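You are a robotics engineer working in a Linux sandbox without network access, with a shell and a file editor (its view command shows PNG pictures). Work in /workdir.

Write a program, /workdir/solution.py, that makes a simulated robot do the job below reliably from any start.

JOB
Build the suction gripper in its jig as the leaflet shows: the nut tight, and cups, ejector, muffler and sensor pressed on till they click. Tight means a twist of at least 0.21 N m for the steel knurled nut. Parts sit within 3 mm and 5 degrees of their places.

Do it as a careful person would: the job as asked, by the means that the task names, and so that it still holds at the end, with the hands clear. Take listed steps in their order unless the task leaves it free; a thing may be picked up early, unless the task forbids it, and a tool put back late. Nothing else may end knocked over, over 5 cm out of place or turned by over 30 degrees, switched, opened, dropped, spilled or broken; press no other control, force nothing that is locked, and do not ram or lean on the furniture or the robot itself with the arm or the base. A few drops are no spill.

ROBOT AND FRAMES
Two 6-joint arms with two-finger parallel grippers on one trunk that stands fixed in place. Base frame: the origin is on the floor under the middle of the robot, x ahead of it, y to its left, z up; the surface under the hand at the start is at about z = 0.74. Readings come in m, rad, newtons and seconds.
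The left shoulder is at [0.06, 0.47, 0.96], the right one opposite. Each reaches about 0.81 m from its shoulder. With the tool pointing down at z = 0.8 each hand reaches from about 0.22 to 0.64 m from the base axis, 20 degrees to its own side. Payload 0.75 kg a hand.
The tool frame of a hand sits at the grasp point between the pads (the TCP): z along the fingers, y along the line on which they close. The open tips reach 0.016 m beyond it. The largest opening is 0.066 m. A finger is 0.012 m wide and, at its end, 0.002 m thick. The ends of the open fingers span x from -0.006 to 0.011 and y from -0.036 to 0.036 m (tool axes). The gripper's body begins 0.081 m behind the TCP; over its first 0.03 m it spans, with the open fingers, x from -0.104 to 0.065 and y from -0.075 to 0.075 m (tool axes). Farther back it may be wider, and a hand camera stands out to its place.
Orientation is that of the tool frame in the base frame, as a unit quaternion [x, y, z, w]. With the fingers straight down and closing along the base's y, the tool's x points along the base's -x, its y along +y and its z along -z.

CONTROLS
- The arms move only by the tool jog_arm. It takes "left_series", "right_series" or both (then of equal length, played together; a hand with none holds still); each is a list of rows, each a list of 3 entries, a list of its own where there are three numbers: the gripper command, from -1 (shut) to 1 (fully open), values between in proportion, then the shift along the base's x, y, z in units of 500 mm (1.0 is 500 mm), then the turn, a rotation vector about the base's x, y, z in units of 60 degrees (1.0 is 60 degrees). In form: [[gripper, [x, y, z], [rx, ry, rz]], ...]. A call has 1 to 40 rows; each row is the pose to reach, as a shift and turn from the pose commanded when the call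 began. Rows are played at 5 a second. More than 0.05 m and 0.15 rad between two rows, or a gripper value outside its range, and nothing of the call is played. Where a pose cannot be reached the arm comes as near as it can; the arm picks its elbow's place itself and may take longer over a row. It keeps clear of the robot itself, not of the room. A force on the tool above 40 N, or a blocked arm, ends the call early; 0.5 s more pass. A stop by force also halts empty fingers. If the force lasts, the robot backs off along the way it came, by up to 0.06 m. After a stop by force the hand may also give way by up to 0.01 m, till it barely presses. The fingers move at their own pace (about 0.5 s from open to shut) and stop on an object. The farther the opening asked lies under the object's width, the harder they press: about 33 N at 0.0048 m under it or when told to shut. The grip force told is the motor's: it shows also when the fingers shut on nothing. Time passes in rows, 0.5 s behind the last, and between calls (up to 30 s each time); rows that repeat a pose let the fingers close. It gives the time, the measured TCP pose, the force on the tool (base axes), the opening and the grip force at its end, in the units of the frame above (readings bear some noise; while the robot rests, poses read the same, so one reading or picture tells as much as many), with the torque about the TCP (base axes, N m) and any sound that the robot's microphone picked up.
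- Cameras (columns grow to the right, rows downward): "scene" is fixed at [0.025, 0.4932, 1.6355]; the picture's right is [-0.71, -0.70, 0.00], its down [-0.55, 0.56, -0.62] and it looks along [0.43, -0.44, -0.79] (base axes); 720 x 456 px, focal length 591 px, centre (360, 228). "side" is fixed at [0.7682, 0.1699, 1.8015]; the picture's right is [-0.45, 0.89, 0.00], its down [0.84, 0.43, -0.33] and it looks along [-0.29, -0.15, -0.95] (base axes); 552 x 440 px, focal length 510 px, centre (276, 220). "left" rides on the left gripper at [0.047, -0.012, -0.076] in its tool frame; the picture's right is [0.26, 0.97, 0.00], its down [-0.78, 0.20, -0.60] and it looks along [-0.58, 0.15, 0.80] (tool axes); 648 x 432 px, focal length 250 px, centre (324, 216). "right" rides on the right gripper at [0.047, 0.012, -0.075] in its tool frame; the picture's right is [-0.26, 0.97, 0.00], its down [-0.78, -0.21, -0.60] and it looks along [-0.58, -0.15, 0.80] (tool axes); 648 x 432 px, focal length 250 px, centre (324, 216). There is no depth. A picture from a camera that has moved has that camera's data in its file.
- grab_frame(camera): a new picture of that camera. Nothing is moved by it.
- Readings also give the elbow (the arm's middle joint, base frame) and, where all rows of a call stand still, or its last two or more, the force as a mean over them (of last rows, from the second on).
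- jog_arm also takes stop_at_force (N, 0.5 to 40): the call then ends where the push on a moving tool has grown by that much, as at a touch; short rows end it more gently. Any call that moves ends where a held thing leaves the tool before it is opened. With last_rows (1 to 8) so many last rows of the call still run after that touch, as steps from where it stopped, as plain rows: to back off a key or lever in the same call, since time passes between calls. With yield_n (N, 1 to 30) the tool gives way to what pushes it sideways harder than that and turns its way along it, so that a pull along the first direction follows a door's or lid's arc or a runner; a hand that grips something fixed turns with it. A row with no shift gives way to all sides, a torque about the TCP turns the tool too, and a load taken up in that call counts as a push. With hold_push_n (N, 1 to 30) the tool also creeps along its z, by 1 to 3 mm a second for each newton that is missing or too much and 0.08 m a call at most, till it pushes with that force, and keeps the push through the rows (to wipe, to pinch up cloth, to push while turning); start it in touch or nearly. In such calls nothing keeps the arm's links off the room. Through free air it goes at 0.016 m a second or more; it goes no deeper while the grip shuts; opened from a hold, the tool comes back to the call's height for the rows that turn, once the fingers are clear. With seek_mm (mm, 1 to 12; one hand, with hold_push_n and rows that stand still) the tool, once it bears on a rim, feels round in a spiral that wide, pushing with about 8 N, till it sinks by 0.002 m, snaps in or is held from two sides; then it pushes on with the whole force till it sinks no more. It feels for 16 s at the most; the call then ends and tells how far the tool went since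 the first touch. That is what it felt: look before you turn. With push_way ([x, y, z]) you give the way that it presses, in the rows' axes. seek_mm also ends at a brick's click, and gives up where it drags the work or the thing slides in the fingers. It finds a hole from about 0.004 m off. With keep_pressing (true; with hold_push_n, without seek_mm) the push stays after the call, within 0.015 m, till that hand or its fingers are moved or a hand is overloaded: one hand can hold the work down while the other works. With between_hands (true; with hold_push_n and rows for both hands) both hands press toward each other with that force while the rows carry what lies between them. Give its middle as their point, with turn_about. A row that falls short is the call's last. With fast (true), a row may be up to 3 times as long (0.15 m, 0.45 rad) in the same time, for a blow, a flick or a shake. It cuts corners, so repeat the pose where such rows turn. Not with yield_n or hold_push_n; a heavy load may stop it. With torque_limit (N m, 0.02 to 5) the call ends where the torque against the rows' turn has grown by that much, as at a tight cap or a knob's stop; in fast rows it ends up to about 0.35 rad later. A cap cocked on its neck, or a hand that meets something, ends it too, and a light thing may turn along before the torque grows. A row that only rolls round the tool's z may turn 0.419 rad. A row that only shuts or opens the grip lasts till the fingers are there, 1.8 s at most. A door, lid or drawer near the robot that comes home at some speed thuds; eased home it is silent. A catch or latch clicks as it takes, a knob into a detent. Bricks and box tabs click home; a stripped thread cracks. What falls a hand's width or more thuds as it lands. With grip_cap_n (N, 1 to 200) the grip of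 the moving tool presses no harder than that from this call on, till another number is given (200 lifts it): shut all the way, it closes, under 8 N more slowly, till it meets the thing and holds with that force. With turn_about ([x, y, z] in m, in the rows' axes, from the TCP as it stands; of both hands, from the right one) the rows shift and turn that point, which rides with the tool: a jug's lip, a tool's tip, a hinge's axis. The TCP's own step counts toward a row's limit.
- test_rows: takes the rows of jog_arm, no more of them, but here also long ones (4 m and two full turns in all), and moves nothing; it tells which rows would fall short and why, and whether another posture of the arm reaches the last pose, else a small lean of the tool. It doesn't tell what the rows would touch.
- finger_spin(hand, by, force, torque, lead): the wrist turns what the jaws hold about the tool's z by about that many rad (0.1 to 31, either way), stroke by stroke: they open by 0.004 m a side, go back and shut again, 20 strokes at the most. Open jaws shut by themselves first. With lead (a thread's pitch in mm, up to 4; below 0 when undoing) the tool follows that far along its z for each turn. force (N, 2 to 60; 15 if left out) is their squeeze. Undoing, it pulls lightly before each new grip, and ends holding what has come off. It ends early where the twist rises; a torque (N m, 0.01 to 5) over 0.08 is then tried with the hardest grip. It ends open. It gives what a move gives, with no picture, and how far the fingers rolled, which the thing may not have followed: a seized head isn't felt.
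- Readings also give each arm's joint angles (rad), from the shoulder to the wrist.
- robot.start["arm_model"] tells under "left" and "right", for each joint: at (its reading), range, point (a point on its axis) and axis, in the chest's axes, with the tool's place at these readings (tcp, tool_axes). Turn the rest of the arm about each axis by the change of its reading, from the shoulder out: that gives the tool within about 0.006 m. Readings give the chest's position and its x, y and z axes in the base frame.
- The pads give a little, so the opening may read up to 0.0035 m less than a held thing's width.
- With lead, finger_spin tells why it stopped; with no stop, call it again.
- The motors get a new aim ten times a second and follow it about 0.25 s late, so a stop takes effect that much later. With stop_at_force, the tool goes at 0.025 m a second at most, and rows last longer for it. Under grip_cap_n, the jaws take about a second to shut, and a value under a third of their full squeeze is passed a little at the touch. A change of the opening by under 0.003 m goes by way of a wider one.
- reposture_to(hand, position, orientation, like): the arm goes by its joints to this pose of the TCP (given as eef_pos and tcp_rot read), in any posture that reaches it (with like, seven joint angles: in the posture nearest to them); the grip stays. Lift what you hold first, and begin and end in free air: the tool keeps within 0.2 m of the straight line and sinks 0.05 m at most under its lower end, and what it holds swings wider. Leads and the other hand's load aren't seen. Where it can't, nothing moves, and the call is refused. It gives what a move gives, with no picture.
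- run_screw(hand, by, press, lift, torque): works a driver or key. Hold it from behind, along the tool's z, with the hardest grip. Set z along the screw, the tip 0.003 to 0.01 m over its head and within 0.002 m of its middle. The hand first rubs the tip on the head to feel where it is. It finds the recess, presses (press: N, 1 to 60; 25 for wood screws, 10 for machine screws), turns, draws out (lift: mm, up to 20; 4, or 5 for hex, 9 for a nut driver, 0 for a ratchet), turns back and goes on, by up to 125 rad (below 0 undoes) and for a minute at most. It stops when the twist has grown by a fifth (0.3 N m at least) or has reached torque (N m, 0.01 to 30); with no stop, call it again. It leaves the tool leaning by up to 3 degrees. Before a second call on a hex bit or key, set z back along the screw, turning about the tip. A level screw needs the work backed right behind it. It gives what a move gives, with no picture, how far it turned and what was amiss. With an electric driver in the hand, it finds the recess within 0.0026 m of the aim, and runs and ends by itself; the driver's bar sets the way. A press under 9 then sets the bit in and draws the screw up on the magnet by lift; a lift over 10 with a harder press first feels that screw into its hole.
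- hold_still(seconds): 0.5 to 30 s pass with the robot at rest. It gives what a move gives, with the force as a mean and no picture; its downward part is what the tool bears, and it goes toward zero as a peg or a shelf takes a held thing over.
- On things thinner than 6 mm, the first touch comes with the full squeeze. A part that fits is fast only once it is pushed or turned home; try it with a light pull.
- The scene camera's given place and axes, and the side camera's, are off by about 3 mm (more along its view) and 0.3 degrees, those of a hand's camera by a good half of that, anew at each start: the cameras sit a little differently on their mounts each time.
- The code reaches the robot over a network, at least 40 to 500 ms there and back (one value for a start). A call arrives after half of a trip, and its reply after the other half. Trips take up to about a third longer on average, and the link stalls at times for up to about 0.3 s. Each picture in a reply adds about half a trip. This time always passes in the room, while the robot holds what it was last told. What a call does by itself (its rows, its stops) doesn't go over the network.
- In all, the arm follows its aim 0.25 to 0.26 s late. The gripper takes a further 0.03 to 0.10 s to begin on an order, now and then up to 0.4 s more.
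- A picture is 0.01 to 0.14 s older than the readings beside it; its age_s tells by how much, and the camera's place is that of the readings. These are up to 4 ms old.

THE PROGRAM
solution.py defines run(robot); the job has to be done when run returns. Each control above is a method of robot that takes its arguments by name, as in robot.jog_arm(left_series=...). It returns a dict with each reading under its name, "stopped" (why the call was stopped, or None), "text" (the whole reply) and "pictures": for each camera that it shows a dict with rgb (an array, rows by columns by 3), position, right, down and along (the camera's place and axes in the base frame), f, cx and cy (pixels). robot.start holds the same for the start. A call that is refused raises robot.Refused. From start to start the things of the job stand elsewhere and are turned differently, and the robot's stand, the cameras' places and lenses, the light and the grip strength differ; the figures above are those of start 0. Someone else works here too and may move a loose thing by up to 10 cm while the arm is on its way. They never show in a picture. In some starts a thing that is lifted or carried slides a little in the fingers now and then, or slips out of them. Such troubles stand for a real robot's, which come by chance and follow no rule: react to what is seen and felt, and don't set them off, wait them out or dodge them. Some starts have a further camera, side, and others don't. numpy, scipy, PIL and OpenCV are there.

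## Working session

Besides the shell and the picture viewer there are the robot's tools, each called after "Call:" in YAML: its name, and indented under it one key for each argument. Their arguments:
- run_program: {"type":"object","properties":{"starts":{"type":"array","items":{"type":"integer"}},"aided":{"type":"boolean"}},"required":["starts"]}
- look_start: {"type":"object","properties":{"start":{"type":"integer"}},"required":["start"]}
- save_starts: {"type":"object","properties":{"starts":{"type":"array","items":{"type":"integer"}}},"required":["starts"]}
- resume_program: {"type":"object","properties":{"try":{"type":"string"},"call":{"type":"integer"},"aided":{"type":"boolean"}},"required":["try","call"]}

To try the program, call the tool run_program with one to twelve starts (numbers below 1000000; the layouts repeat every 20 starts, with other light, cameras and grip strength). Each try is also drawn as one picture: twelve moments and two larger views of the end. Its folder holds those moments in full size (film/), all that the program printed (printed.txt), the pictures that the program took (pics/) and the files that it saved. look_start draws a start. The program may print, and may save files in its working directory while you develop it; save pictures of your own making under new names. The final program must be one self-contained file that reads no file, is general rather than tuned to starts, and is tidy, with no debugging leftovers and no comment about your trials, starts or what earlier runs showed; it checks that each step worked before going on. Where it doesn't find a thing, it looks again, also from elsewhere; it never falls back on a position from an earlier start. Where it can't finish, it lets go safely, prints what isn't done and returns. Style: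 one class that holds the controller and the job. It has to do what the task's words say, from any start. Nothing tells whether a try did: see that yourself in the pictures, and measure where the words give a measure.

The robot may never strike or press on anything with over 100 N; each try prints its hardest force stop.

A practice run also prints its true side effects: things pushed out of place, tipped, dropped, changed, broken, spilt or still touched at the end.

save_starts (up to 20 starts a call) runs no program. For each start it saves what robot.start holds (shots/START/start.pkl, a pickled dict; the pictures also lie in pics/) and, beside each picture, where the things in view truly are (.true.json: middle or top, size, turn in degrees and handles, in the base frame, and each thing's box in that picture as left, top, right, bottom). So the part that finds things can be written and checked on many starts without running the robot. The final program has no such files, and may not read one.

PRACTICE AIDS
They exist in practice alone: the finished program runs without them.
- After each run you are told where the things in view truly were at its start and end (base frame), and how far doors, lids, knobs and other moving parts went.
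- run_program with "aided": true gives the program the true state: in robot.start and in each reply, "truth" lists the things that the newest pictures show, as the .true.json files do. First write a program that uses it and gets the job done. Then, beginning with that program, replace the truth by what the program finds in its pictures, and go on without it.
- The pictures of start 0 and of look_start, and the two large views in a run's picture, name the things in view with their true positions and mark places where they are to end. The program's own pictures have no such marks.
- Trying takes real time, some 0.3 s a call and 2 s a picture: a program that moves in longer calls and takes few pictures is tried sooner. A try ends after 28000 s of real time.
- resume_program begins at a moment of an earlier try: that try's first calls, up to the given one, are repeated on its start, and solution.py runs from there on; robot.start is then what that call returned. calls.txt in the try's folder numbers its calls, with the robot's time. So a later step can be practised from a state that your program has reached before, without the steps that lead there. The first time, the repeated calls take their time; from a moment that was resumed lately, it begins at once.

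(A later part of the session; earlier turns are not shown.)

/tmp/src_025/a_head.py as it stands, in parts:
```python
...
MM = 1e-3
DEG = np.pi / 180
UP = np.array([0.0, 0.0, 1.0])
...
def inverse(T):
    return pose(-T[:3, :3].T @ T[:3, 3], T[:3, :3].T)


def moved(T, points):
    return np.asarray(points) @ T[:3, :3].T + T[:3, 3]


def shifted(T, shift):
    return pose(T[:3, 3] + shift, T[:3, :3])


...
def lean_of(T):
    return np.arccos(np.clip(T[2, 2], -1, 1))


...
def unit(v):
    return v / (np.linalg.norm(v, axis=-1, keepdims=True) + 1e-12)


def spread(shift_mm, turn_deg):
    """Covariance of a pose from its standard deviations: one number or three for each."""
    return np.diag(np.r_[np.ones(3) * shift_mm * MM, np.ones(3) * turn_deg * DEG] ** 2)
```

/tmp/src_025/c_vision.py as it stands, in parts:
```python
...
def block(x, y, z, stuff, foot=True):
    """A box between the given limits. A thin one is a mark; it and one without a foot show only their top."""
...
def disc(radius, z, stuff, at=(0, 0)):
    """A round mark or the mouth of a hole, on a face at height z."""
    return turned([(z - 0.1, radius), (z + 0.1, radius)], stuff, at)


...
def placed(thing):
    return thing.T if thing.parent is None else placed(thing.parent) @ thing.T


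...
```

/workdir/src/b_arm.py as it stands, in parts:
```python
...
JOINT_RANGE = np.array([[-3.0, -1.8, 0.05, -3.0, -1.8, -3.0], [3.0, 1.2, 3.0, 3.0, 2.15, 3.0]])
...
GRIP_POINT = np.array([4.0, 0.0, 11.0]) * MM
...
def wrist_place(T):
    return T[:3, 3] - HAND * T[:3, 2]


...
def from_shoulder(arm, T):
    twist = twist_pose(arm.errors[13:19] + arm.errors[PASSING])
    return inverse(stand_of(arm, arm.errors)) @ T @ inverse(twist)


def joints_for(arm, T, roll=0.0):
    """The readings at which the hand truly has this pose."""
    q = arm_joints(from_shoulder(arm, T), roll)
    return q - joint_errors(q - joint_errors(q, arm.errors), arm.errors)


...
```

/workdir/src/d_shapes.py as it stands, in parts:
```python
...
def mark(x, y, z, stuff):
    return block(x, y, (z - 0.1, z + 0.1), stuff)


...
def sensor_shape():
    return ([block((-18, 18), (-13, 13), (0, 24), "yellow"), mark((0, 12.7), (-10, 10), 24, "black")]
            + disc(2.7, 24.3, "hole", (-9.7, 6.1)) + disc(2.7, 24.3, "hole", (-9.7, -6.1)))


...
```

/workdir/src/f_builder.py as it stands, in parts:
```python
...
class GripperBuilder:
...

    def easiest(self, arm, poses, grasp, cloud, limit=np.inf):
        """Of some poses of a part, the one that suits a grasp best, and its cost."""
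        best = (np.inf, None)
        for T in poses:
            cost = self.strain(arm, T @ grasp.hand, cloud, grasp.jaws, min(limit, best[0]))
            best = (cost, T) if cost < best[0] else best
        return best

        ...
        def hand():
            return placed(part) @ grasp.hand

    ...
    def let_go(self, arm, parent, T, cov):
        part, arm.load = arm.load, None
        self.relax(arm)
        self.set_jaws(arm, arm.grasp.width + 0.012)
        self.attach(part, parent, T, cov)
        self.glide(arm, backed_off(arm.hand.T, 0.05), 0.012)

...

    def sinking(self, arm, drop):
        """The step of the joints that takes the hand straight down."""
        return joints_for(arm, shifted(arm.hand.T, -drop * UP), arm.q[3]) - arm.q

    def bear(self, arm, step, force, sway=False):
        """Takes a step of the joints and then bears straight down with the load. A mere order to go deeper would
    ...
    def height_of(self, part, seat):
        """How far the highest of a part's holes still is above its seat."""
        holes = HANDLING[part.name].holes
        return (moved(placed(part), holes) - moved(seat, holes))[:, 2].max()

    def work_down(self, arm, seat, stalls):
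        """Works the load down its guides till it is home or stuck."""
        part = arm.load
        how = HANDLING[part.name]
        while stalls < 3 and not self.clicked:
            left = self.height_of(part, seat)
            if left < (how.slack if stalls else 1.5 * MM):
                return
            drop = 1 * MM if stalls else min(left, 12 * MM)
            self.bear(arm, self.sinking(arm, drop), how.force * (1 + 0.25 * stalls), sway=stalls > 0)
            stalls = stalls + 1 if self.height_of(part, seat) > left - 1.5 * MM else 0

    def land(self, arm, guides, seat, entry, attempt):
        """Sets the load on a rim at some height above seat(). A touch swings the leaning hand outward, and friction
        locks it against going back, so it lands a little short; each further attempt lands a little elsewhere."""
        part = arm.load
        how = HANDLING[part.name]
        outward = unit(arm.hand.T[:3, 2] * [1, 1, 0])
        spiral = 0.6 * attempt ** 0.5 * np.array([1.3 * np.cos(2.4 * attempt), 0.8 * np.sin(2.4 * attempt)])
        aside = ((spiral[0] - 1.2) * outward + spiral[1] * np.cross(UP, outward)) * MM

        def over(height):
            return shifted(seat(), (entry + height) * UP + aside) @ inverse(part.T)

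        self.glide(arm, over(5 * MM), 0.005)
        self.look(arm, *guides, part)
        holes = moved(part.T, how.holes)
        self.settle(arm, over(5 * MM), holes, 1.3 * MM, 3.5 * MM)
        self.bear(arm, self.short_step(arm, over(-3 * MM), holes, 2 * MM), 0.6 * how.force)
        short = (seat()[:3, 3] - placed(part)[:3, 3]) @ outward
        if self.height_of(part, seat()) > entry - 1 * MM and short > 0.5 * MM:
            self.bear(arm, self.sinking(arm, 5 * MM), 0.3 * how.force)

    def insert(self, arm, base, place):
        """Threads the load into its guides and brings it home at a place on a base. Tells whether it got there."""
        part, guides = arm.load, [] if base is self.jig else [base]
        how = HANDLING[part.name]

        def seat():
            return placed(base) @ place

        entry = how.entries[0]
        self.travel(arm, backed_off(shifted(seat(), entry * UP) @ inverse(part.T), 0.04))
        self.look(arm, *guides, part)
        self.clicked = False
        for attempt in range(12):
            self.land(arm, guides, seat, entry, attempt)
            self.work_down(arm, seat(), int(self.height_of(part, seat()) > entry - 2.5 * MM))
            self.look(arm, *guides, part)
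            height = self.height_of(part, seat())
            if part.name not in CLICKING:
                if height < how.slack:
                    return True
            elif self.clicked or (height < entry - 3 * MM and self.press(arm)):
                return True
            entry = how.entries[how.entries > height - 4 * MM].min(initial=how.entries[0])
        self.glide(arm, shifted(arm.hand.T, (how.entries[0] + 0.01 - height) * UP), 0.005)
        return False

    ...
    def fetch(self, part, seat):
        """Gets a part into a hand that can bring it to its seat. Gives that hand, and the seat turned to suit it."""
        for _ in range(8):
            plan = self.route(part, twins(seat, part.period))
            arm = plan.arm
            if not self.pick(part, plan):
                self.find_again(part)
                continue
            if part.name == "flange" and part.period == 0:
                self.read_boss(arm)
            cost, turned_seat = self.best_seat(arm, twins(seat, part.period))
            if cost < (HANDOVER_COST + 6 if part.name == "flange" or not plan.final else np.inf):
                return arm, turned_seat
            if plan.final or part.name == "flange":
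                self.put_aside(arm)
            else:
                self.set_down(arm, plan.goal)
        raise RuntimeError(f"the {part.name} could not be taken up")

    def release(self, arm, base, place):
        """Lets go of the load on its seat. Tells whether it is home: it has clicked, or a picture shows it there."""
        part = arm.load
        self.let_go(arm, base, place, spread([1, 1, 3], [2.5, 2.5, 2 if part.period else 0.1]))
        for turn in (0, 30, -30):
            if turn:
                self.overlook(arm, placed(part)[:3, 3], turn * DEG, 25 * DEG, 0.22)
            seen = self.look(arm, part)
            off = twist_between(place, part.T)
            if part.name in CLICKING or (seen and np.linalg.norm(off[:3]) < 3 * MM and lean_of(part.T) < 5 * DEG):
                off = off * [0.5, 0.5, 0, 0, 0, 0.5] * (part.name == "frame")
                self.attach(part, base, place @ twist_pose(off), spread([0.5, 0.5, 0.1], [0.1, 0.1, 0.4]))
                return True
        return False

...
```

```bash
cd /workdir && cat tools/devtail.py exp5.py tools/build.py tools/mock.py; cat tools/sm.sh tools/lg.sh; cat tools/pre.py
```

```text
import pickle, time, traceback, os
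np.set_printoptions(linewidth=200, suppress=True, precision=2)
U6 = np.array([MM] * 3 + [DEG] * 3)
RESUME = None; T0 = time.time()
LOGF = open('log.txt', 'w')
def say(*a):
    print(*a, file=LOGF, flush=True)
def overlay(view, edges, zoom=1.5):
    im = cv2.resize(np.clip(view.image * min(2.0, 110 / view.image.mean()), 0, 255).astype(np.uint8)[..., ::-1], None, fx=zoom, fy=zoom, interpolation=cv2.INTER_CUBIC)
    if edges is not None and len(edges.points):
        px = edge_pixels(view, edges)[1]; m = getattr(edges, 'match', np.zeros(len(px)))
        for p, k in zip(px, m):
            cv2.circle(im, tuple(((p + 0.5) * zoom * 16 - 8).astype(int)), 8, (0, 255, 0) if k > 0.4 else (0, 0, 255), -1, cv2.LINE_AA, 4)
    return im[::-1, ::-1]
class Spy:
    def __init__(s, robot):
        s.r = robot; s.start = robot.start; s.Refused = robot.Refused; s.n = 0; s.truth = robot.start.get('truth'); s.pic = None
    def __getattr__(s, name):
        def call(**kw):
            s.n += 1
            try: r = getattr(s.r, name)(**kw)
            except s.Refused as e:
                say(s.n, name, 'REFUSED', e); raise
            if r.get('truth'): s.truth = r['truth']
            if name == 'grab_frame': s.pic = list(r['pictures'].values())[0]
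            else:
                odd = [l for l in r['text'].split('\n') if not l.startswith(('left_', 'right_', 'chest', 'clock', 'left joints', 'right joints', 'truth', 'stops so far')) and l]
                if odd or r['stopped']: say('   #', s.n, name, r['stopped'], odd)
            return r
        return call
class Dev(GripperBuilder):
    def __init__(s, robot):
        s.moves = []; s.looks = []
        if RESUME:
            st = pickle.load(open(RESUME, 'rb')); s.__dict__.update(st['state']); s.robot = Spy(robot); s.robot.n = st['n']; s.clicked = False; s.moves = []; s.looks = []
        else: super().__init__(Spy(robot))
    def state(s): return {k: v for k, v in s.__dict__.items() if k not in ('robot', 'moves', 'looks', 'view', 'reply', 'views')} | dict(views={})
    def checkpoint(s, tag):
        s.take_readings(s.robot.hold_still(seconds=0.5))
        pickle.dump(dict(state=s.state(), n=s.robot.n), open(f'cp_{s.robot.n}.pkl', 'wb')); say('=== checkpoint', tag, s.robot.n, 'clock', s.reply['clock'], 'cpu', round(time.process_time()), 'wall', round(time.time() - T0))
    def rec(s, kind, arm, q0, extra):
        s.moves.append((s.robot.n, kind, arm.side, q0, arm.q.copy(), arm.aim.copy(), extra, s.reply.get(arm.side + '_force'), s.reply.get(arm.side + '_moment'), arm.load.name if arm.load else None, s.reply['clock']))
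    def jog(s, arm, aims, **k):
        q0, a0 = arm.q, arm.aim; ok = super().jog(arm, aims, **k); s.rec('jog', arm, q0, np.array([a0] + list(aims))); return ok
    def travel(s, arm, goal):
        super().travel(arm, goal); say(s.robot.n, 'travel', arm.side, 'tcp', arm.hand.T[:3, 3] * 1e3, 'q', arm.q, 'miss', (arm.hand.T[:3, 3] - goal[:3, 3]) * 1e3, 't', s.reply['clock'])
    def glide(s, arm, goal, *a, **k):
        d = goal[:3, 3] - arm.hand.T[:3, 3]; ok = super().glide(arm, goal, *a, **k)
        say(s.robot.n, 'glide', arm.side, 'by', d * 1e3, 'miss', (arm.hand.T[:3, 3] - goal[:3, 3]) * 1e3, 'qerr', ((arm.q - joints_for(arm, goal, arm.q[3])) * 1e3).round(0), 'F', s.reply[arm.side + '_force']); return ok
    def nudge(s, arm, goal, point):
        m = lambda: np.r_[(moved(arm.hand.T, point) - moved(goal, point)).mean(0) * 1e3, (rotation_vector(arm.hand.T[:3, :3] @ goal[:3, :3].T) / DEG)[:3 * (len(point) > 1)]]
        a, q0 = m(), arm.q; ok = super().nudge(arm, goal, point)
        say(s.robot.n, 'nudge', a, '->', m(), 'want', ((arm.aim - s.aim_for(arm, q0)) * 1e3).round(0), 'got', ((arm.q - q0) * 1e3).round(0)); return ok
    def height_of(s, part, seat):
        s.seat = seat; return super().height_of(part, seat)
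    def insert(s, arm, base, place):
        s.seat = placed(base) @ place; part = arm.load; s.tries = 0; ok = super().insert(arm, base, place)
        H = arm.hand.T; h = rot_z(np.arctan2(-H[0, 1], H[1, 1]))
        say('note insert', part.name, arm.side, ok, 'tries', s.tries, 'end', (h.T @ (placed(part)[:3, 3] - (placed(base) @ place)[:3, 3]) * 1e3).round(1), 'lean', round(lean_of(placed(part)) / DEG, 1), 'call', s.robot.n); return ok
    def land(s, arm, guides, seat, *a):
        s.seat = seat(); s.tries += 1; return super().land(arm, guides, seat, *a)
    def set_down(s, arm, goal):
        s.seat = goal; super().set_down(arm, goal)
    def release(s, arm, base, place):
        part = arm.load; ok = super().release(arm, base, place); say('note release', part.name, ok, s.last); return ok
    def find_again(s, part):
        say('note find_again', part.name, 'call', s.robot.n, traceback.format_exc().strip().split('\n')[-1], s.true_of(part))
        if FINDCP: s.checkpoint('lost')
        super().find_again(part); say('note found', placed(part)[:3, 3] * 1e3, 'lean', round(lean_of(placed(part)) / DEG), s.true_of(part))
    def nut_twist(s, arm, nut):
        t = super().nut_twist(arm, nut); say('note twist', round(t, 2), 'height', round((nut.T[2, 3] - NUT_HOME) * 1e3, 1), 'call', s.robot.n); return t
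    def swing(s, arm, nut, a, b, stepwise=False):
        t = super().swing(arm, nut, a, b, stepwise); say(s.robot.n, 'swing', round(b / DEG), t, 'F', s.reply[arm.side + '_force']); return t
    def evidence(s, view, thing, scene):
        e = super().evidence(view, thing, scene); thing.marks = e; return e
    def bear(s, arm, step, force, sway=False):
        h = lambda: (twist_between(s.seat, placed(arm.load)) / U6).round(1); a = h(); ok = super().bear(arm, step, force, sway)
        say(s.robot.n, 'bear', arm.load.name, round(force, 1), 'sway' * bool(sway), a[:3], '->', h(), 'F', s.reply[arm.side + '_force'], 'CLICK' * s.clicked); return ok
    def set_jaws(s, arm, o):
        super().set_jaws(arm, o); say(s.robot.n, 'jaws', round(o * 1e3, 1), '->', round(arm.opening * 1e3, 1), 'force', s.reply[arm.side + '_grasp_force'])
    def calibrate_camera(s, arm):
        super().calibrate_camera(arm); say('mount', arm.side, (arm.camera.T[:3, 3] - camera_mount(arm.side)[:3, 3]) * 1e3)
    def true_of(s, thing):
        T = placed(thing); best = None
        for t in s.robot.truth or []:
            if t['name'].split()[-1] == thing.name:
                c = moved(T, [-.006 * (thing.name == 'ejector'), 0, t['size'][2] / 2 - .01 * (thing.name == 'muffler')]); d = np.array(t['centre']) - c
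                if best is None or np.linalg.norm(d) < np.linalg.norm(best[0]): best = (d, t)
        return '' if best is None else f"true {np.array(best[1]['centre']) * 1e3} yaw {best[1]['yaw'] + 90} tilt {best[1]['tilt']} d {best[0] * 1e3}"
    def look(s, arm, *things, view=None):
        view = view or s.picture(arm); T0 = arm.hand.T; pri = [t.prior for t in things]
        pre = pickle.dumps(dict(state=s.state(), side=arm.side, things=[[k for k, b in enumerate(s.things) if b is t][0] for t in things], pic=s.robot.pic)) if KEEP else None
        if pre: open(f'pre_{s.robot.n}.pkl', 'wb').write(pre)
        ok = super().look(arm, *things, view=view); e = getattr(view, 'edges', None); view.anchored = e is not None and any(b is s.jig for b in e.bodies)
        say(s.robot.n, 'look', arm.side, 'anch' if view.anchored else '', 'hand', twist_between(T0, arm.hand.T) / U6, 'sup %.2f' % support(e)[0] if e is not None and hasattr(e, 'match') else '')
        for t, p in zip(things, pri):
            s.last = ('seen' if t.seen else 'NOT SEEN', round(getattr(t, 'marks', 0), 2), (twist_between(p, t.T) / U6).round(1))
            say('      ', t.name, 'ok' if t.seen else 'NOT SEEN', np.array([getattr(t, 'marks', 0)]), 'v%.1f' % getattr(t, 'shown', 0), 'moved', twist_between(p, t.T) / U6, 'at', placed(t)[:3, 3] * 1e3, s.true_of(t))
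        s.looks.append((s.robot.n, arm.side, arm.q.copy(), arm.hand.T.copy(), view.anchored, arm.load.name if arm.load else None))
        cv2.imwrite(f'o_{s.robot.n:04d}.jpg', overlay(view, e), [1, 88]); return ok
    def match(s, view, thing, *a):
        r = super().match(view, thing, *a); say(s.robot.n, 'match', thing.name, round(r[0], 2), r[1][:3, 3] * 1e3, round(yaw_of(r[1]) / DEG)); return r
    def route(s, part, *a):
        t = time.process_time(); p = super().route(part, *a); H = [T @ p.grasp.hand for T in (p.start, p.goal)]
        say('route', p.arm.side, part.name, round(p.cost, 1), 'final' if p.final else 'relay', 'tilt', np.array([np.arccos(-h[2, 2]) for h in H]) / DEG, 'heading', np.array([np.arctan2(-h[0, 1], h[1, 1]) for h in H]) / DEG, 'to', p.goal[:3, 3] * 1e3, 'cpu', round(time.process_time() - t, 1)); return p
    def read_boss(s, arm):
        super().read_boss(arm); say('boss yaw in jig', (yaw_of(placed(arm.load)) - yaw_of(s.jig.T)) / DEG % 90, s.true_of(arm.load))
KEEP = True; FINDCP = True
def run(robot):
    b = Dev(robot)
    try: job(b)
    except Exception: say(traceback.format_exc()); print(traceback.format_exc()[-200:])
    pickle.dump(dict(moves=b.moves, looks=b.looks), open('rec.pkl', 'wb'))
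    say('end', b.robot.n, 'cpu', round(time.process_time())); print('calls', b.robot.n)
def job(b):
    todo=getattr(b,'todo',0)
    for t in b.things: t.shape=SHAPES[t.name]
    def step(k,f):
        if todo<=k<STOP and k not in SKIP: f(); b.todo=k+1; b.checkpoint(f'{k}')
    step(0,b.survey)
    for k,s in enumerate(LEAFLET): step(k+1,lambda:b.do_step(*s))
    b.stand_back(); print('done')
STOP=99
SKIP=()
import sys,glob
src=''.join(open(f).read() for f in sorted(glob.glob('/workdir/src/[a-z]_*.py')))
if len(sys.argv)>1:
    src+='\n\n'+open('/workdir/tools/devtail.py').read()+'\n'+open(sys.argv[1]).read()
    for a in sys.argv[2:]: src+='\n'+a+'\n'
compile(src,'solution.py','exec'); open('/workdir/solution.py','w').write(src); print(len(src.splitlines()),'lines')
# python3 tools/mock.py cp.pkl ... : runs the dev solution.py on an ideal robot without pictures, from checkpoints
import sys,os,pickle,time
os.chdir('/tmp'); src=open('/workdir/solution.py').read(); exec(compile(src,'solution.py','exec'))
class Fake:
    class Refused(Exception): pass
    def __init__(s): s.start={}; s.clock=0
    def reply(s,text=''):
        r=dict(text=text,stopped=None,clock=s.clock)
        for a in s.b.arms:
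            T=shifted(arm_pose(s.q[a.side]),a.shoulder); h=a.side
            r|={h+'_eef_pos':T[:3,3],h+'_tcp_rot':Rotation.from_matrix(T[:3,:3]).as_quat(),h+'_joint angles':np.insert(s.q[h]*JOINT_SIGNS[h],2,0),h+'_opening':s.o[h],h+'_force':[0,0,0],h+'_moment':[0,0,0.5*(a.jaws==0)],h+'_grasp_force':0}
        return r
    def hold_still(s,**k): return s.reply()
    def reposture_to(s,**k): return s.reply()
    def jog_arm(s,**k):
        for a in s.b.arms:
            rows=k.get(a.side+'_series')
            if not rows: continue
            assert 1<=len(rows)<=40
            P=np.array([[0]*6]+[r[1]+r[2] for r in rows]); s.clock+=0.2*len(rows)+0.8
            assert np.linalg.norm(np.diff(P[:,:3],axis=0),axis=1).max()<=0.1 and all(-1<=r[0]<=1 for r in rows)
            A=arm_pose(a.aim); q=s.q[a.side]
            for row in P[1:]:
                T=pose(A[:3,3]+row[:3]*0.5,Rotation.from_rotvec(row[3:]*60*DEG).as_matrix()@A[:3,:3])
                assert np.linalg.norm(wrist_place(T))<0.606,'out of reach'
                aim=arm_joints(T,q[3]); r=aim.copy()
                for _ in range(3): r=r+aim-s.b.aim_for(a,r)-a.bias
                d=drag_of(r-aim); q=np.clip(q,r-d,r+d)
            s.q[a.side]=q; w=0
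            for t in s.b.things:
                if t.name in HANDLING and np.linalg.norm(moved(placed(t),HANDLING[t.name].grip)-moved(true_pose(a,q),GRIP_POINT))<0.006 or t is a.load: w=HANDLING[t.name].width-0.001
            s.o[a.side]=max(w,(rows[-1][0]+1)/2*FULL_OPENING)
        return s.reply('heard: snap' if s.b.pressing else '')
class Mock(Dev):
    pressing=False
    def picture(s,arm): return None
    def look(s,arm,*things,view=None):
        s.last=''
        for t in things:
            t.seen=True; t.T=t.prior
            if t.name=='nut' and t.parent is s.jig and t.cov[0,0]<0.2e-6: t.T=pose(max(NUT_HOME,t.T[2,3]-0.001)*UP)
        return True
    def press(s,*a,**k):
        s.pressing=True; r=GripperBuilder.press(s,*a,**k); s.pressing=False; return r
    def checkpoint(s,tag): say('===',tag,s.robot.n,'clock',round(s.robot.r.clock),'cpu',round(time.process_time()))
def boss_merits(view,flange,others,yaws): return np.random.rand(len(yaws))
_say=say
def say(*a):
    _say(*a)
    if str(a[0]).startswith(('route','===','note')): print(*a)
for f in sys.argv[1:]:
    RESUME=os.path.join('/workdir',f); r=Fake(); b=Mock(r); r.b=b; r.q={a.side:a.q for a in b.arms}; r.o={a.side:a.opening for a in b.arms}
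    for t in b.things: t.shape=SHAPES[t.name]
    print('#####',f)
    try: job(b)
    except Exception: print(traceback.format_exc()[-900:])
#!/bin/bash
# sm.sh run... : short summary
for r in "$@"; do echo "--- $r"; grep -E "${PAT:-bear|^route|checkpoint|#|match|NOT SEEN|Error|note}" /workdir/runs/$r/log.txt | sed -E 's/ +/ /g; s/\[ /[/g; s/ ?\]/]/g' | cut -c1-${W:-140} | tail -n +${FROM:-1}; done
#!/bin/bash
# lg.sh run from to [width] : log lines between call numbers
awk -v a=$2 -v b=$3 '{ if ($1 ~ /^[0-9]+$/) n=$1; if (n>=a && n<=b) print }' /workdir/runs/$1/log.txt | grep -vE "^ +(File|~|\^|if todo|step|try:|self\.|s\.|say|if )|^Traceback|\^\^\^" | sed -E 's/ +/ /g; s/\[ /[/g; s/bias.*//; s/ ?\]/]/g' | cut -c1-${4:-170}
exec(open('/workdir/tools/dev.py').read())
exec(compile(open('/workdir/src/f_builder.py').read(),'f','exec'))
U6 = np.array([MM] * 3 + [DEG] * 3)
def load(run,n,reshape=True):
    "builder, arm, things, view as they were just before look n"
    p=pickle.load(open(f'/workdir/runs/{run}/pre_{n}.pkl','rb'))
    b=GripperBuilder.__new__(GripperBuilder); b.__dict__.update(p['state'])
    if reshape:
        for t in b.things: t.shape=SHAPES[t.name]
    arm=getattr(b,p['side']); return b,arm,[b.things[k] for k in p['things']],make_view(p['pic'],arm.camera)
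def raw(view,centre,w,h,zoom):
    x0=int(np.clip(centre[0]-w/2,0,view.image.shape[1]-w));y0=int(np.clip(centre[1]-h/2,0,view.image.shape[0]-h))
    im=view.image[y0:y0+h,x0:x0+w]; im=np.clip(im*min(2.5,115/im.mean()),0,255).astype(np.uint8)[::-1,::-1,::-1]
    return cv2.resize(im,None,fx=zoom,fy=zoom,interpolation=cv2.INTER_CUBIC)
```

```bash
cd /workdir && ls runs | tr '\n' ' '; grep -l -E "left the tool|slipped" runs/*/log.txt; grep -h -E "left the tool|slipped" runs/*/log.txt | cut -c1-260 | head -20
```

```text
002_start5 003_start0 004_start0 005_start0 006_start0 006_start1 007_start12 008_start0 009_start0 010_start0 010_start1 010_start12 011_start0 012_start0 013_start0 014_start0 014_start12 015_start0 015_start12 016_start0 016_start12 017_start12 018_start0 019_start0 020_start0 021_start12 021_start3 021_start7 022_start1 022_start12 022_start3 023_start1 023_start12 023_start3 024_start12 024_start3 024_start5 024_start7 025_start12 025_start3 025_start5 025_start7 026_start3 027_start3 028_start3 029_start10 029_start11 029_start13 029_start2 029_start4 029_start6 029_start8 029_start9 runs/024_start5/log.txt
runs/029_start13/log.txt
   # 58 jog_arm stopped in row 10 (left hand): the held thing left the tool; the commanded pose is now the measured one ['stopped in row 10 (left hand): the held thing left the tool; the commanded pose is now the measured one']
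   # 240 jog_arm stopped in row 10 (right hand): the held thing left the tool; the commanded pose is now the measured one ['stopped in row 10 (right hand): the held thing left the tool; the commanded pose is now the measured one']
note find_again nut call 240 RuntimeError: the nut slipped out of the fingers true [ 470. -225.  756.] yaw 21.0 tilt 90 d [ -41.13   -6.16 -120.43]
```

```bash
cd /workdir && tools/lg.sh 024_start5 40 75 200; echo; tools/lg.sh 029_start13 228 250 200
```

```text
41 travel left tcp [347.64 -76.74 849.95] q [-1.09 0.69 1.39 0.18 0.39 -0.25] miss [2.22 -0.06 0.94] t 103.5
42 look left anch hand [1.59 0.68 0.39 0.05 0.24 -0.14] sup 0.83
 flange ok [0.75 0.87] v1.0 moved [1.06 -0.9 -0.01 -0.04 -0.01 0.] at [359.19 -102.34 739.96] true [374. -103. 767.] yaw -2.0 tilt 0 d [14.8 -0.68 0.04]
43 glide left by [6.42 -17.58 -50.02] miss [-0.05 -1.15 1.94] qerr [-0. -2. -2. -2. -2. 4.] F [3.1, -5.9, -0.4]
44 look left anch hand [-0.33 0.24 0.11 -0.01 0.02 0.05] sup 0.78
 flange ok [0.7 0.85] v1.0 moved [0.08 0.21 0.02 0.01 -0.01 -0.] at [359.41 -102.3 739.99] true [374. -103. 767.] yaw -2.0 tilt 0 d [14.58 -0.72 0.01]
45 glide left by [3.74 -4.94 -22.37] miss [-0.03 0.26 0.21] qerr [1. -0. -3. -13. 7. 14.] F [-4.2, 7.5, -0.8]
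46 look left anch hand [-0.09 0.15 0.1 -0.03 0.04 0.02] sup 0.68
 flange ok [0.62 0.84] v1.0 moved [0.16 0.1 0.03 -0.01 -0.02 0.] at [359.57 -102.4 740.02] true [374. -103. 767.] yaw -2.0 tilt 0 d [14.42 -0.64 -0.02]
47 jaws 0.0 -> 38.8 force 29.2
48 look left anch hand [-0.03 -0.01 0.1 0.01 0.02 0.02] sup 0.72
 flange ok [0.64 0.83] v1.0 moved [0.48 -0.38 0.02 -0.02 -0.03 -0.] at [359.48 -103. 740.04] true [374. -104. 767.] yaw -2.0 tilt 0 d [14.52 -1.05 -0.04]
49 glide left by [0. 0. 25.] miss [-1.05 0.48 -2.36] qerr [-0. 2. 6. -4. -8. 2.] F [-3.8, 9.4, -2.5]
50 travel left tcp [467.89 38.77 937.98] q [-0.81 0.44 1.5 0.07 0.51 -0.09] miss [0.55 -1.53 -1.11] t 117.7
51 travel right tcp [404.21 -64.99 841.18] q [0.81 0.49 1.77 0.31 0.28 -0.37] miss [0.2 -0.92 1.25] t 122.3
53 travel left tcp [469.21 40.28 940.44] q [-0.72 0.46 1.47 -0.41 0.59 0.66] miss [0.78 -0.77 1.35] t 126.4
55 travel left tcp [470.18 41.58 939.97] q [-0.64 0.54 1.33 -0.64 0.84 1.15] miss [0.48 0.2 0.88] t 129.9
57 travel right tcp [364.25 -431.98 949.7] q [0.09 0.02 1.92 0.04 1.17 0.05] miss [0.25 0.42 -1.3] t 135.4
boss yaw in jig 62.45923731678282 true [472. 45. 928.] yaw -29.0 tilt 0 d [1.73 7.15 0.16]
 # 58 jog_arm stopped in row 10 (left hand): the held thing left the tool; the commanded pose is now the measured one ['stopped in row 10 (left hand): the held thing left the tool; the commanded pose 
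58 travel left tcp [522.55 29.67 838.44] q [-0.69 0.73 1.35 -0.43 0.41 0.63] miss [0.4 -1.69 3.52] t 138.8
59 look left anch hand [-0.39 -0.09 -0.37 -0.04 -0.39 0.02] sup 0.56
 flange NOT SEEN [0.16 0.61] v0.7 moved [0. 0. 0. 0. 0. 0.] at [524.42 25.76 799.98] true [526. 41. 785.] yaw 2.0 tilt 0 d [1.79 14.83 -41.97]
60 glide left by [6.63 -9.38 -36.91] miss [6.52 -6.32 20.66] qerr [-2. -22. -14. 11. -11. -19.] F [3.4, -1.5, 8.0]
61 look left anch hand [-0.41 -0.07 -0.2 -0.03 0.01 0.05] sup 0.57
 flange NOT SEEN [0.19 0.64] v0.8 moved [0. 0. 0. 0. 0. 0.] at [538.42 9.53 784.56] true [530. 37. 786.] yaw 1.0 tilt 15 d [-7.58 26.67 -25.53]
62 nudge [7.67 -7.45 22.06] -> [6.93 -6.62 21.81] want [0. 25. -3. 20. 27. -15.] got [0. 3. -12. 18. 22. -16.]
63 nudge [6.93 -6.62 21.81] -> [8.02 -7.64 21.66] want [-0. 18. 24. -12. -15. 16.] got [-1. -1. 8. -9. -21. 7.]
64 nudge [8.02 -7.64 21.66] -> [6.72 -6.14 22.07] want [0. 17. 19. -1. 6. 6.] got [1. -4. 4. 1. 7. 2.]
65 nudge [6.72 -6.14 22.07] -> [5.96 -5.35 22.1] want [0. 29. 0. 10. 19. -8.] got [0. 1. -7. 12. 17. -12.]
66 bear flange 2.8 [6.4 -4.8 34.6] -> [8.7 -7.3 33.6 -1.1 -1.4 0.3] F [-9.4, 7.4, 23.8] 
TypeError: can't multiply sequence by non-int of type 'numpy.bool'

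end 67 cpu 26

229 glide right by [0.17 1.32 -46.02] miss [-1.65 0.24 1.19] qerr [3. -4. 4. 1. 4. 1.] F [-1.0, 0.8, 0.2]
229 travel right tcp [489.35 -197.07 833.23] q [0.85 0.73 1.39 -0.75 1.14 1.94] miss [-1.65 0.24 1.19] t 525.0
230 look right hand [-0.11 -0.07 -0.18 -0.01 -0.04 -0.09] sup 0.85
 nut ok [0.73] v1.0 moved [0.6 -1.44 -0. 0. 0. 0.] at [510.23 -218.58 739.99] true [510. -206. 747.] yaw -2.0 tilt 0 d [-0.23 12.58 -0.49]
231 glide right by [13.61 -13.42 -51.62] miss [0.73 1.46 2.32] qerr [0. -2. -7. 6. 4. -2.] F [2.0, 2.0, -0.6]
232 look right hand [0.03 -0.02 0.03 0. -0.01 -0.01] sup 0.87
 nut ok [0.7] v1.0 moved [0.11 0.04 0. -0. 0. 0.] at [510.33 -218.62 739.99] true [510. -206. 747.] yaw -2.0 tilt 0 d [-0.33 12.62 -0.49]
233 glide right by [5.13 -6.66 -22.56] miss [0.23 -0.8 1.97] qerr [-1. -5. 3. 0. 2. -1.] F [-0.4, 2.1, 0.0]
234 look right hand [0.11 0.03 0.15 -0.03 -0.04 0.02] sup 0.83
 nut ok [0.62] v1.0 moved [-0.37 0.1 0.01 -0.01 0.01 -0.] at [510.15 -218.29 740.01] true [510. -206. 747.] yaw -2.0 tilt 0 d [-0.15 12.29 -0.51]
235 nudge [-0.05 -0.83 2.35] -> [0.68 -1.1 0.32] want [-0. 4. 0. -1. -7. -0.] got [-1. 4. 0. -4. -6. -0.]
236 nudge [0.68 -1.1 0.32] -> [-0.41 -0.09 0.56] want [3. 0. -1. 1. 2. 3.] got [3. 1. -2. 3. 5. 0.]
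237 jaws 0.0 -> 30.5 force 30.0
238 look right hand [0.02 0.39 0.01 -0.04 0. 0.02] sup 0.80
 nut ok [0.59] v1.0 moved [-0.01 -0.29 0.01 -0.01 0. -0.] at [509.93 -218.49 740.01] true [510. -206. 748.] yaw -2.0 tilt 0 d [0.07 12.49 0.49]
239 glide right by [0. 0. 25.] miss [-0.2 -1.64 -2.64] qerr [-1. 6. 2. -5. 0. 6.] F [7.9, 8.7, -4.5]
 # 240 jog_arm stopped in row 10 (right hand): the held thing left the tool; the commanded pose is now the measured one ['stopped in row 10 (right hand): the held thing left the tool; the commanded po
note find_again nut call 240 RuntimeError: the nut slipped out of the fingers true [470. -225. 756.] yaw 21.0 tilt 90 d [-41.13 -6.16 -120.43]
=== checkpoint lost 241 clock 546.6 cpu 63 wall 635
242 glide right by [0. 0. 45.] miss [-2.09 -1.66 -14.21] qerr [-0. 22. 10. 1. -4. -1.] F [-1.4, -1.9, -7.5]
244 travel right tcp [440.71 -272.47 946.92] q [0.52 0.16 1.77 -0.03 0.96 -0.03] miss [0.2 0.41 -2.08] t 554.6
245 look right anch hand [-0.35 0.37 -0.12 -0.09 -0.01 -0.04] sup 0.87
245 match nut 0.39 [643.35 -239.9 740.01] 0
246 travel right tcp [366.07 -262.54 947.42] q [0.64 -0.02 2. -0.02 0.92 -0.03] miss [-0.35 -0.22 -1.58] t 558.4
247 look right anch hand [-0.43 0.17 0.44 0.08 0.03 0.06] sup 0.75
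247 match nut 0.48 [742.95 170.04 748.] 0
248 travel right tcp [535.32 -269.35 949.99] q [0.44 0.43 1.35 -0.02 1.11 -0.03] miss [0.2 -1.2 0.99] t 563.6
249 look right anch hand [0.41 0.65 -0.43 0.15 0.05 -0.03] sup 0.76
249 match nut 0.38 [734.51 -176.61 748.] 0
250 travel right tcp [447.12 -409.87 947.67] q [0.19 0.04 1.93 -0.01 0.93 -0.05] miss [1.23 -0.67 -1.33] t 568.5
```

View /workdir/start0/pics/000_side.png

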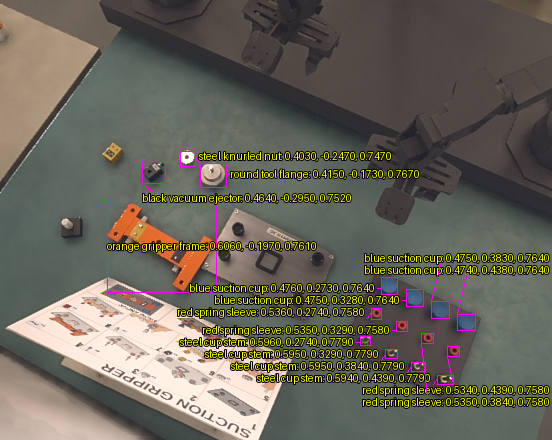

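View /workdir/start0/pics/000_scene.png

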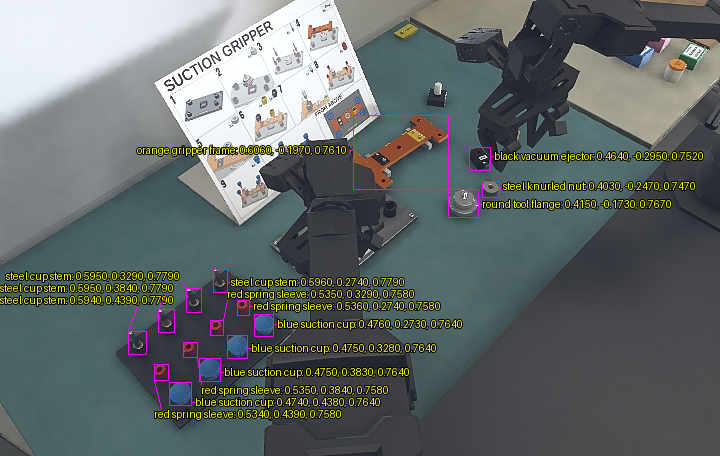

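```bash
cd /workdir && cp -r src src_029 && python3 - <<'EOF'
import re
p='src/f_builder.py'; s=open(p).read()
def rep(a,b):
    global s
    assert s.count(a)==1,(s.count(a),a); s=s.replace(a,b)
rep('''    def sinking(self, arm, drop):
        """The step of the joints that takes the hand straight down."""
        return joints_for(arm, shifted(arm.hand.T, -drop * UP), arm.q[3]) - arm.q
''','''    def sinking(self, arm, drop, aside=0.0):
        """The step of the joints that takes the hand down."""
        return joints_for(arm, shifted(arm.hand.T, aside - drop * UP), arm.q[3]) - arm.q
''')
rep('''        """Works the load down its guides till it is home or stuck."""''','''        """Works the load down its guides till it is home or stuck. Once it is in them, the grip is kept over the seat."""''')
rep('''            self.bear(arm, self.sinking(arm, drop), how.force * (1 + 0.25 * stalls), sway=stalls > 0)
''','''            aside = (moved(seat @ inverse(part.T), GRIP_POINT) - moved(arm.hand.T, GRIP_POINT)) * [1, 1, 0]
            leaning = np.linalg.norm(aside) > 2 * MM and left < how.entries[0] - 3 * MM
            self.bear(arm, self.sinking(arm, drop, aside * leaning), how.force * (1 + 0.25 * stalls),
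                      sway=stalls > 0 and not leaning)
''')
rep('''        outward = unit(arm.hand.T[:3, 2] * [1, 1, 0])
''','''        outward = unit((seat()[:3, 3] - arm.shoulder) * [1, 1, 0])
''')
rep('''        for attempt in range(12):
            self.land(arm, guides, seat, entry, attempt)
            self.work_down(arm, seat(), int(self.height_of(part, seat()) > entry - 2.5 * MM))
''','''        height = self.height_of(part, seat())
        for attempt in range(4 if part.name == "flange" else 8):
            if not self.can_reach(arm, shifted(seat(), entry * UP) @ inverse(part.T)):
                break
            self.land(arm, guides, seat, entry, attempt)
            self.work_down(arm, seat(), int(self.height_of(part, seat()) > entry - 1.2 * MM))
''')
rep('''                if height < how.slack:
                    return True
''','''                if height < how.slack and lean_of(placed(part)) < 6 * DEG:
                    return True
''')
rep('''    def easiest(self, arm, poses''','''    def can_reach(self, arm, T):
        q = joints_for(arm, T, arm.q[3])
        return (np.linalg.norm(wrist_place(from_shoulder(arm, T))) < 0.597 and q[4] > 0.05
                and np.all((q > JOINT_RANGE[0]) & (q < JOINT_RANGE[1])))

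    def easiest(self, arm, poses''')
rep('''            if part.name == "flange" and part.period == 0:
''','''            if part.name == "flange":
''')
rep('''        self.let_go(arm, base, place, spread([1, 1, 3], [2.5, 2.5, 2 if part.period else 0.1]))
''','''        lean = 8 if part.name == "stem" else 2.5
        self.let_go(arm, base, place, spread([1, 1, 2.5], [lean, lean, 2 if part.period else 0.1]))
''')
open(p,'w').write(s)
p='src/d_shapes.py'; s=open(p).read()
rep('''block((-18, 18), (-13, 13), (0, 24), "yellow"), mark((0, 12.7), (-10, 10), 24, "black")]
            + disc(2.7, 24.3, "hole", (-9.7, 6.1)) + disc(2.7, 24.3, "hole", (-9.7, -6.1)))''','''block((-17.85, 17.85), (-12.9, 12.9), (0, 23.8), "yellow"), mark((0, 12.6), (-9.9, 9.9), 23.8, "black")]
            + disc(2.7, 24.1, "hole", (-9.6, 6.05)) + disc(2.7, 24.1, "hole", (-9.6, -6.05)))''')
open(p,'w').write(s)
EOF
grep -h "note release stem" runs/029_*/log.txt | cut -c1-150 | head -40
```

```text
note release stem True ('seen', 0.67, array([-0.1,  0.1, -0.9,  0.3,  1.9,  0. ]))
note release stem True ('seen', 0.59, array([ 0.1,  0.1,  0.2,  0.2,  0.1, -0. ]))
note release stem True ('seen', 0.67, array([-0.2,  0.3, -1.1, -0.1,  2. , -0. ]))
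note release stem True ('seen', 0.61, array([ 0.2,  0.1, -1.1, -0. ,  0.8,  0. ]))
note release stem True ('seen', 0.76, array([-0.4,  0.1, -0.7,  0.3,  1.8,  0. ]))
note release stem True ('seen', 0.66, array([-0. , -0.3, -0.6, -0.5,  2. , -0. ]))
note release stem True ('seen', 0.7, array([-0.3, -0.3, -0.8, -0.1,  1.1, -0. ]))
note release stem True ('seen', 0.57, array([ 0.1, -0.1, -1.2, -0.1,  1.2,  0. ]))
note release stem True ('seen', 0.62, array([ 1. , -0. , -1.4, -0. , -0.2,  0. ]))
note release stem True ('seen', 0.65, array([-0.4, -0.2, -0.5, -0.1,  1.5,  0. ]))
note release stem True ('seen', 0.71, array([ 0.3, -0. , -0.7,  0.1,  1.4, -0. ]))
note release stem True ('seen', 0.63, array([-0. ,  0.5, -1.5,  0.1,  0.3,  0. ]))
note release stem True ('seen', 0.68, array([ 0. , -0. , -0.9,  0.3,  1.6, -0. ]))
note release stem True ('seen', 0.61, array([-0.1,  0.3, -1. ,  0.3,  1.4,  0. ]))
note release stem True ('seen', 0.73, array([-0. , -0. , -1. , -0.2,  2.1,  0. ]))
note release stem True ('seen', 0.59, array([ 0.7,  0.1, -1. ,  0.2,  0.1, -0. ]))
note release stem True ('seen', 0.64, array([-0.3, -0.2, -0.8,  0.4,  1.7, -0. ]))
note release stem True ('seen', 0.48, array([-0.1,  0.1, -1.2,  0.1,  1.7,  0. ]))
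note release stem True ('seen', 0.69, array([-0.2,  0.4, -0.7, -0.2,  1.5, -0. ]))
note release stem True ('seen', 0.58, array([ 0.5,  0.4, -1.5,  0.3,  0. , -0. ]))
note release stem True ('seen', 0.7, array([-0.3,  0.1, -0.8,  0.2,  1.3, -0. ]))
note release stem True ('seen', 0.66, array([-0.3, -0.1, -1.1,  0.1,  1.5,  0. ]))
note release stem True ('seen', 0.58, array([-0.1, -0.2,  0.2,  0. , -0.3,  0. ]))
note release stem True ('seen', 0.52, array([ 0.4,  0. , -1.2,  0.2,  0.3,  0. ]))
note release stem True ('seen', 0.66, array([-0.2,  0.4, -1.3,  0.4,  2. ,  0. ]))
note release stem False ('seen', 0.47, array([ 0.2,  0.5,  1.1,  4.9, -7.1,  0. ]))
note release stem True ('seen', 0.5, array([-0.1,  0.3,  0.7, -3.9, -2.2, -0. ]))
note release stem True ('seen', 0.73, array([-0.1,  0.2, -0.7, -0. ,  0.9, -0. ]))
note release stem True ('seen', 0.62, array([ 0.1,  0.6, -1.9, -0. ,  1.7, -0. ]))
```

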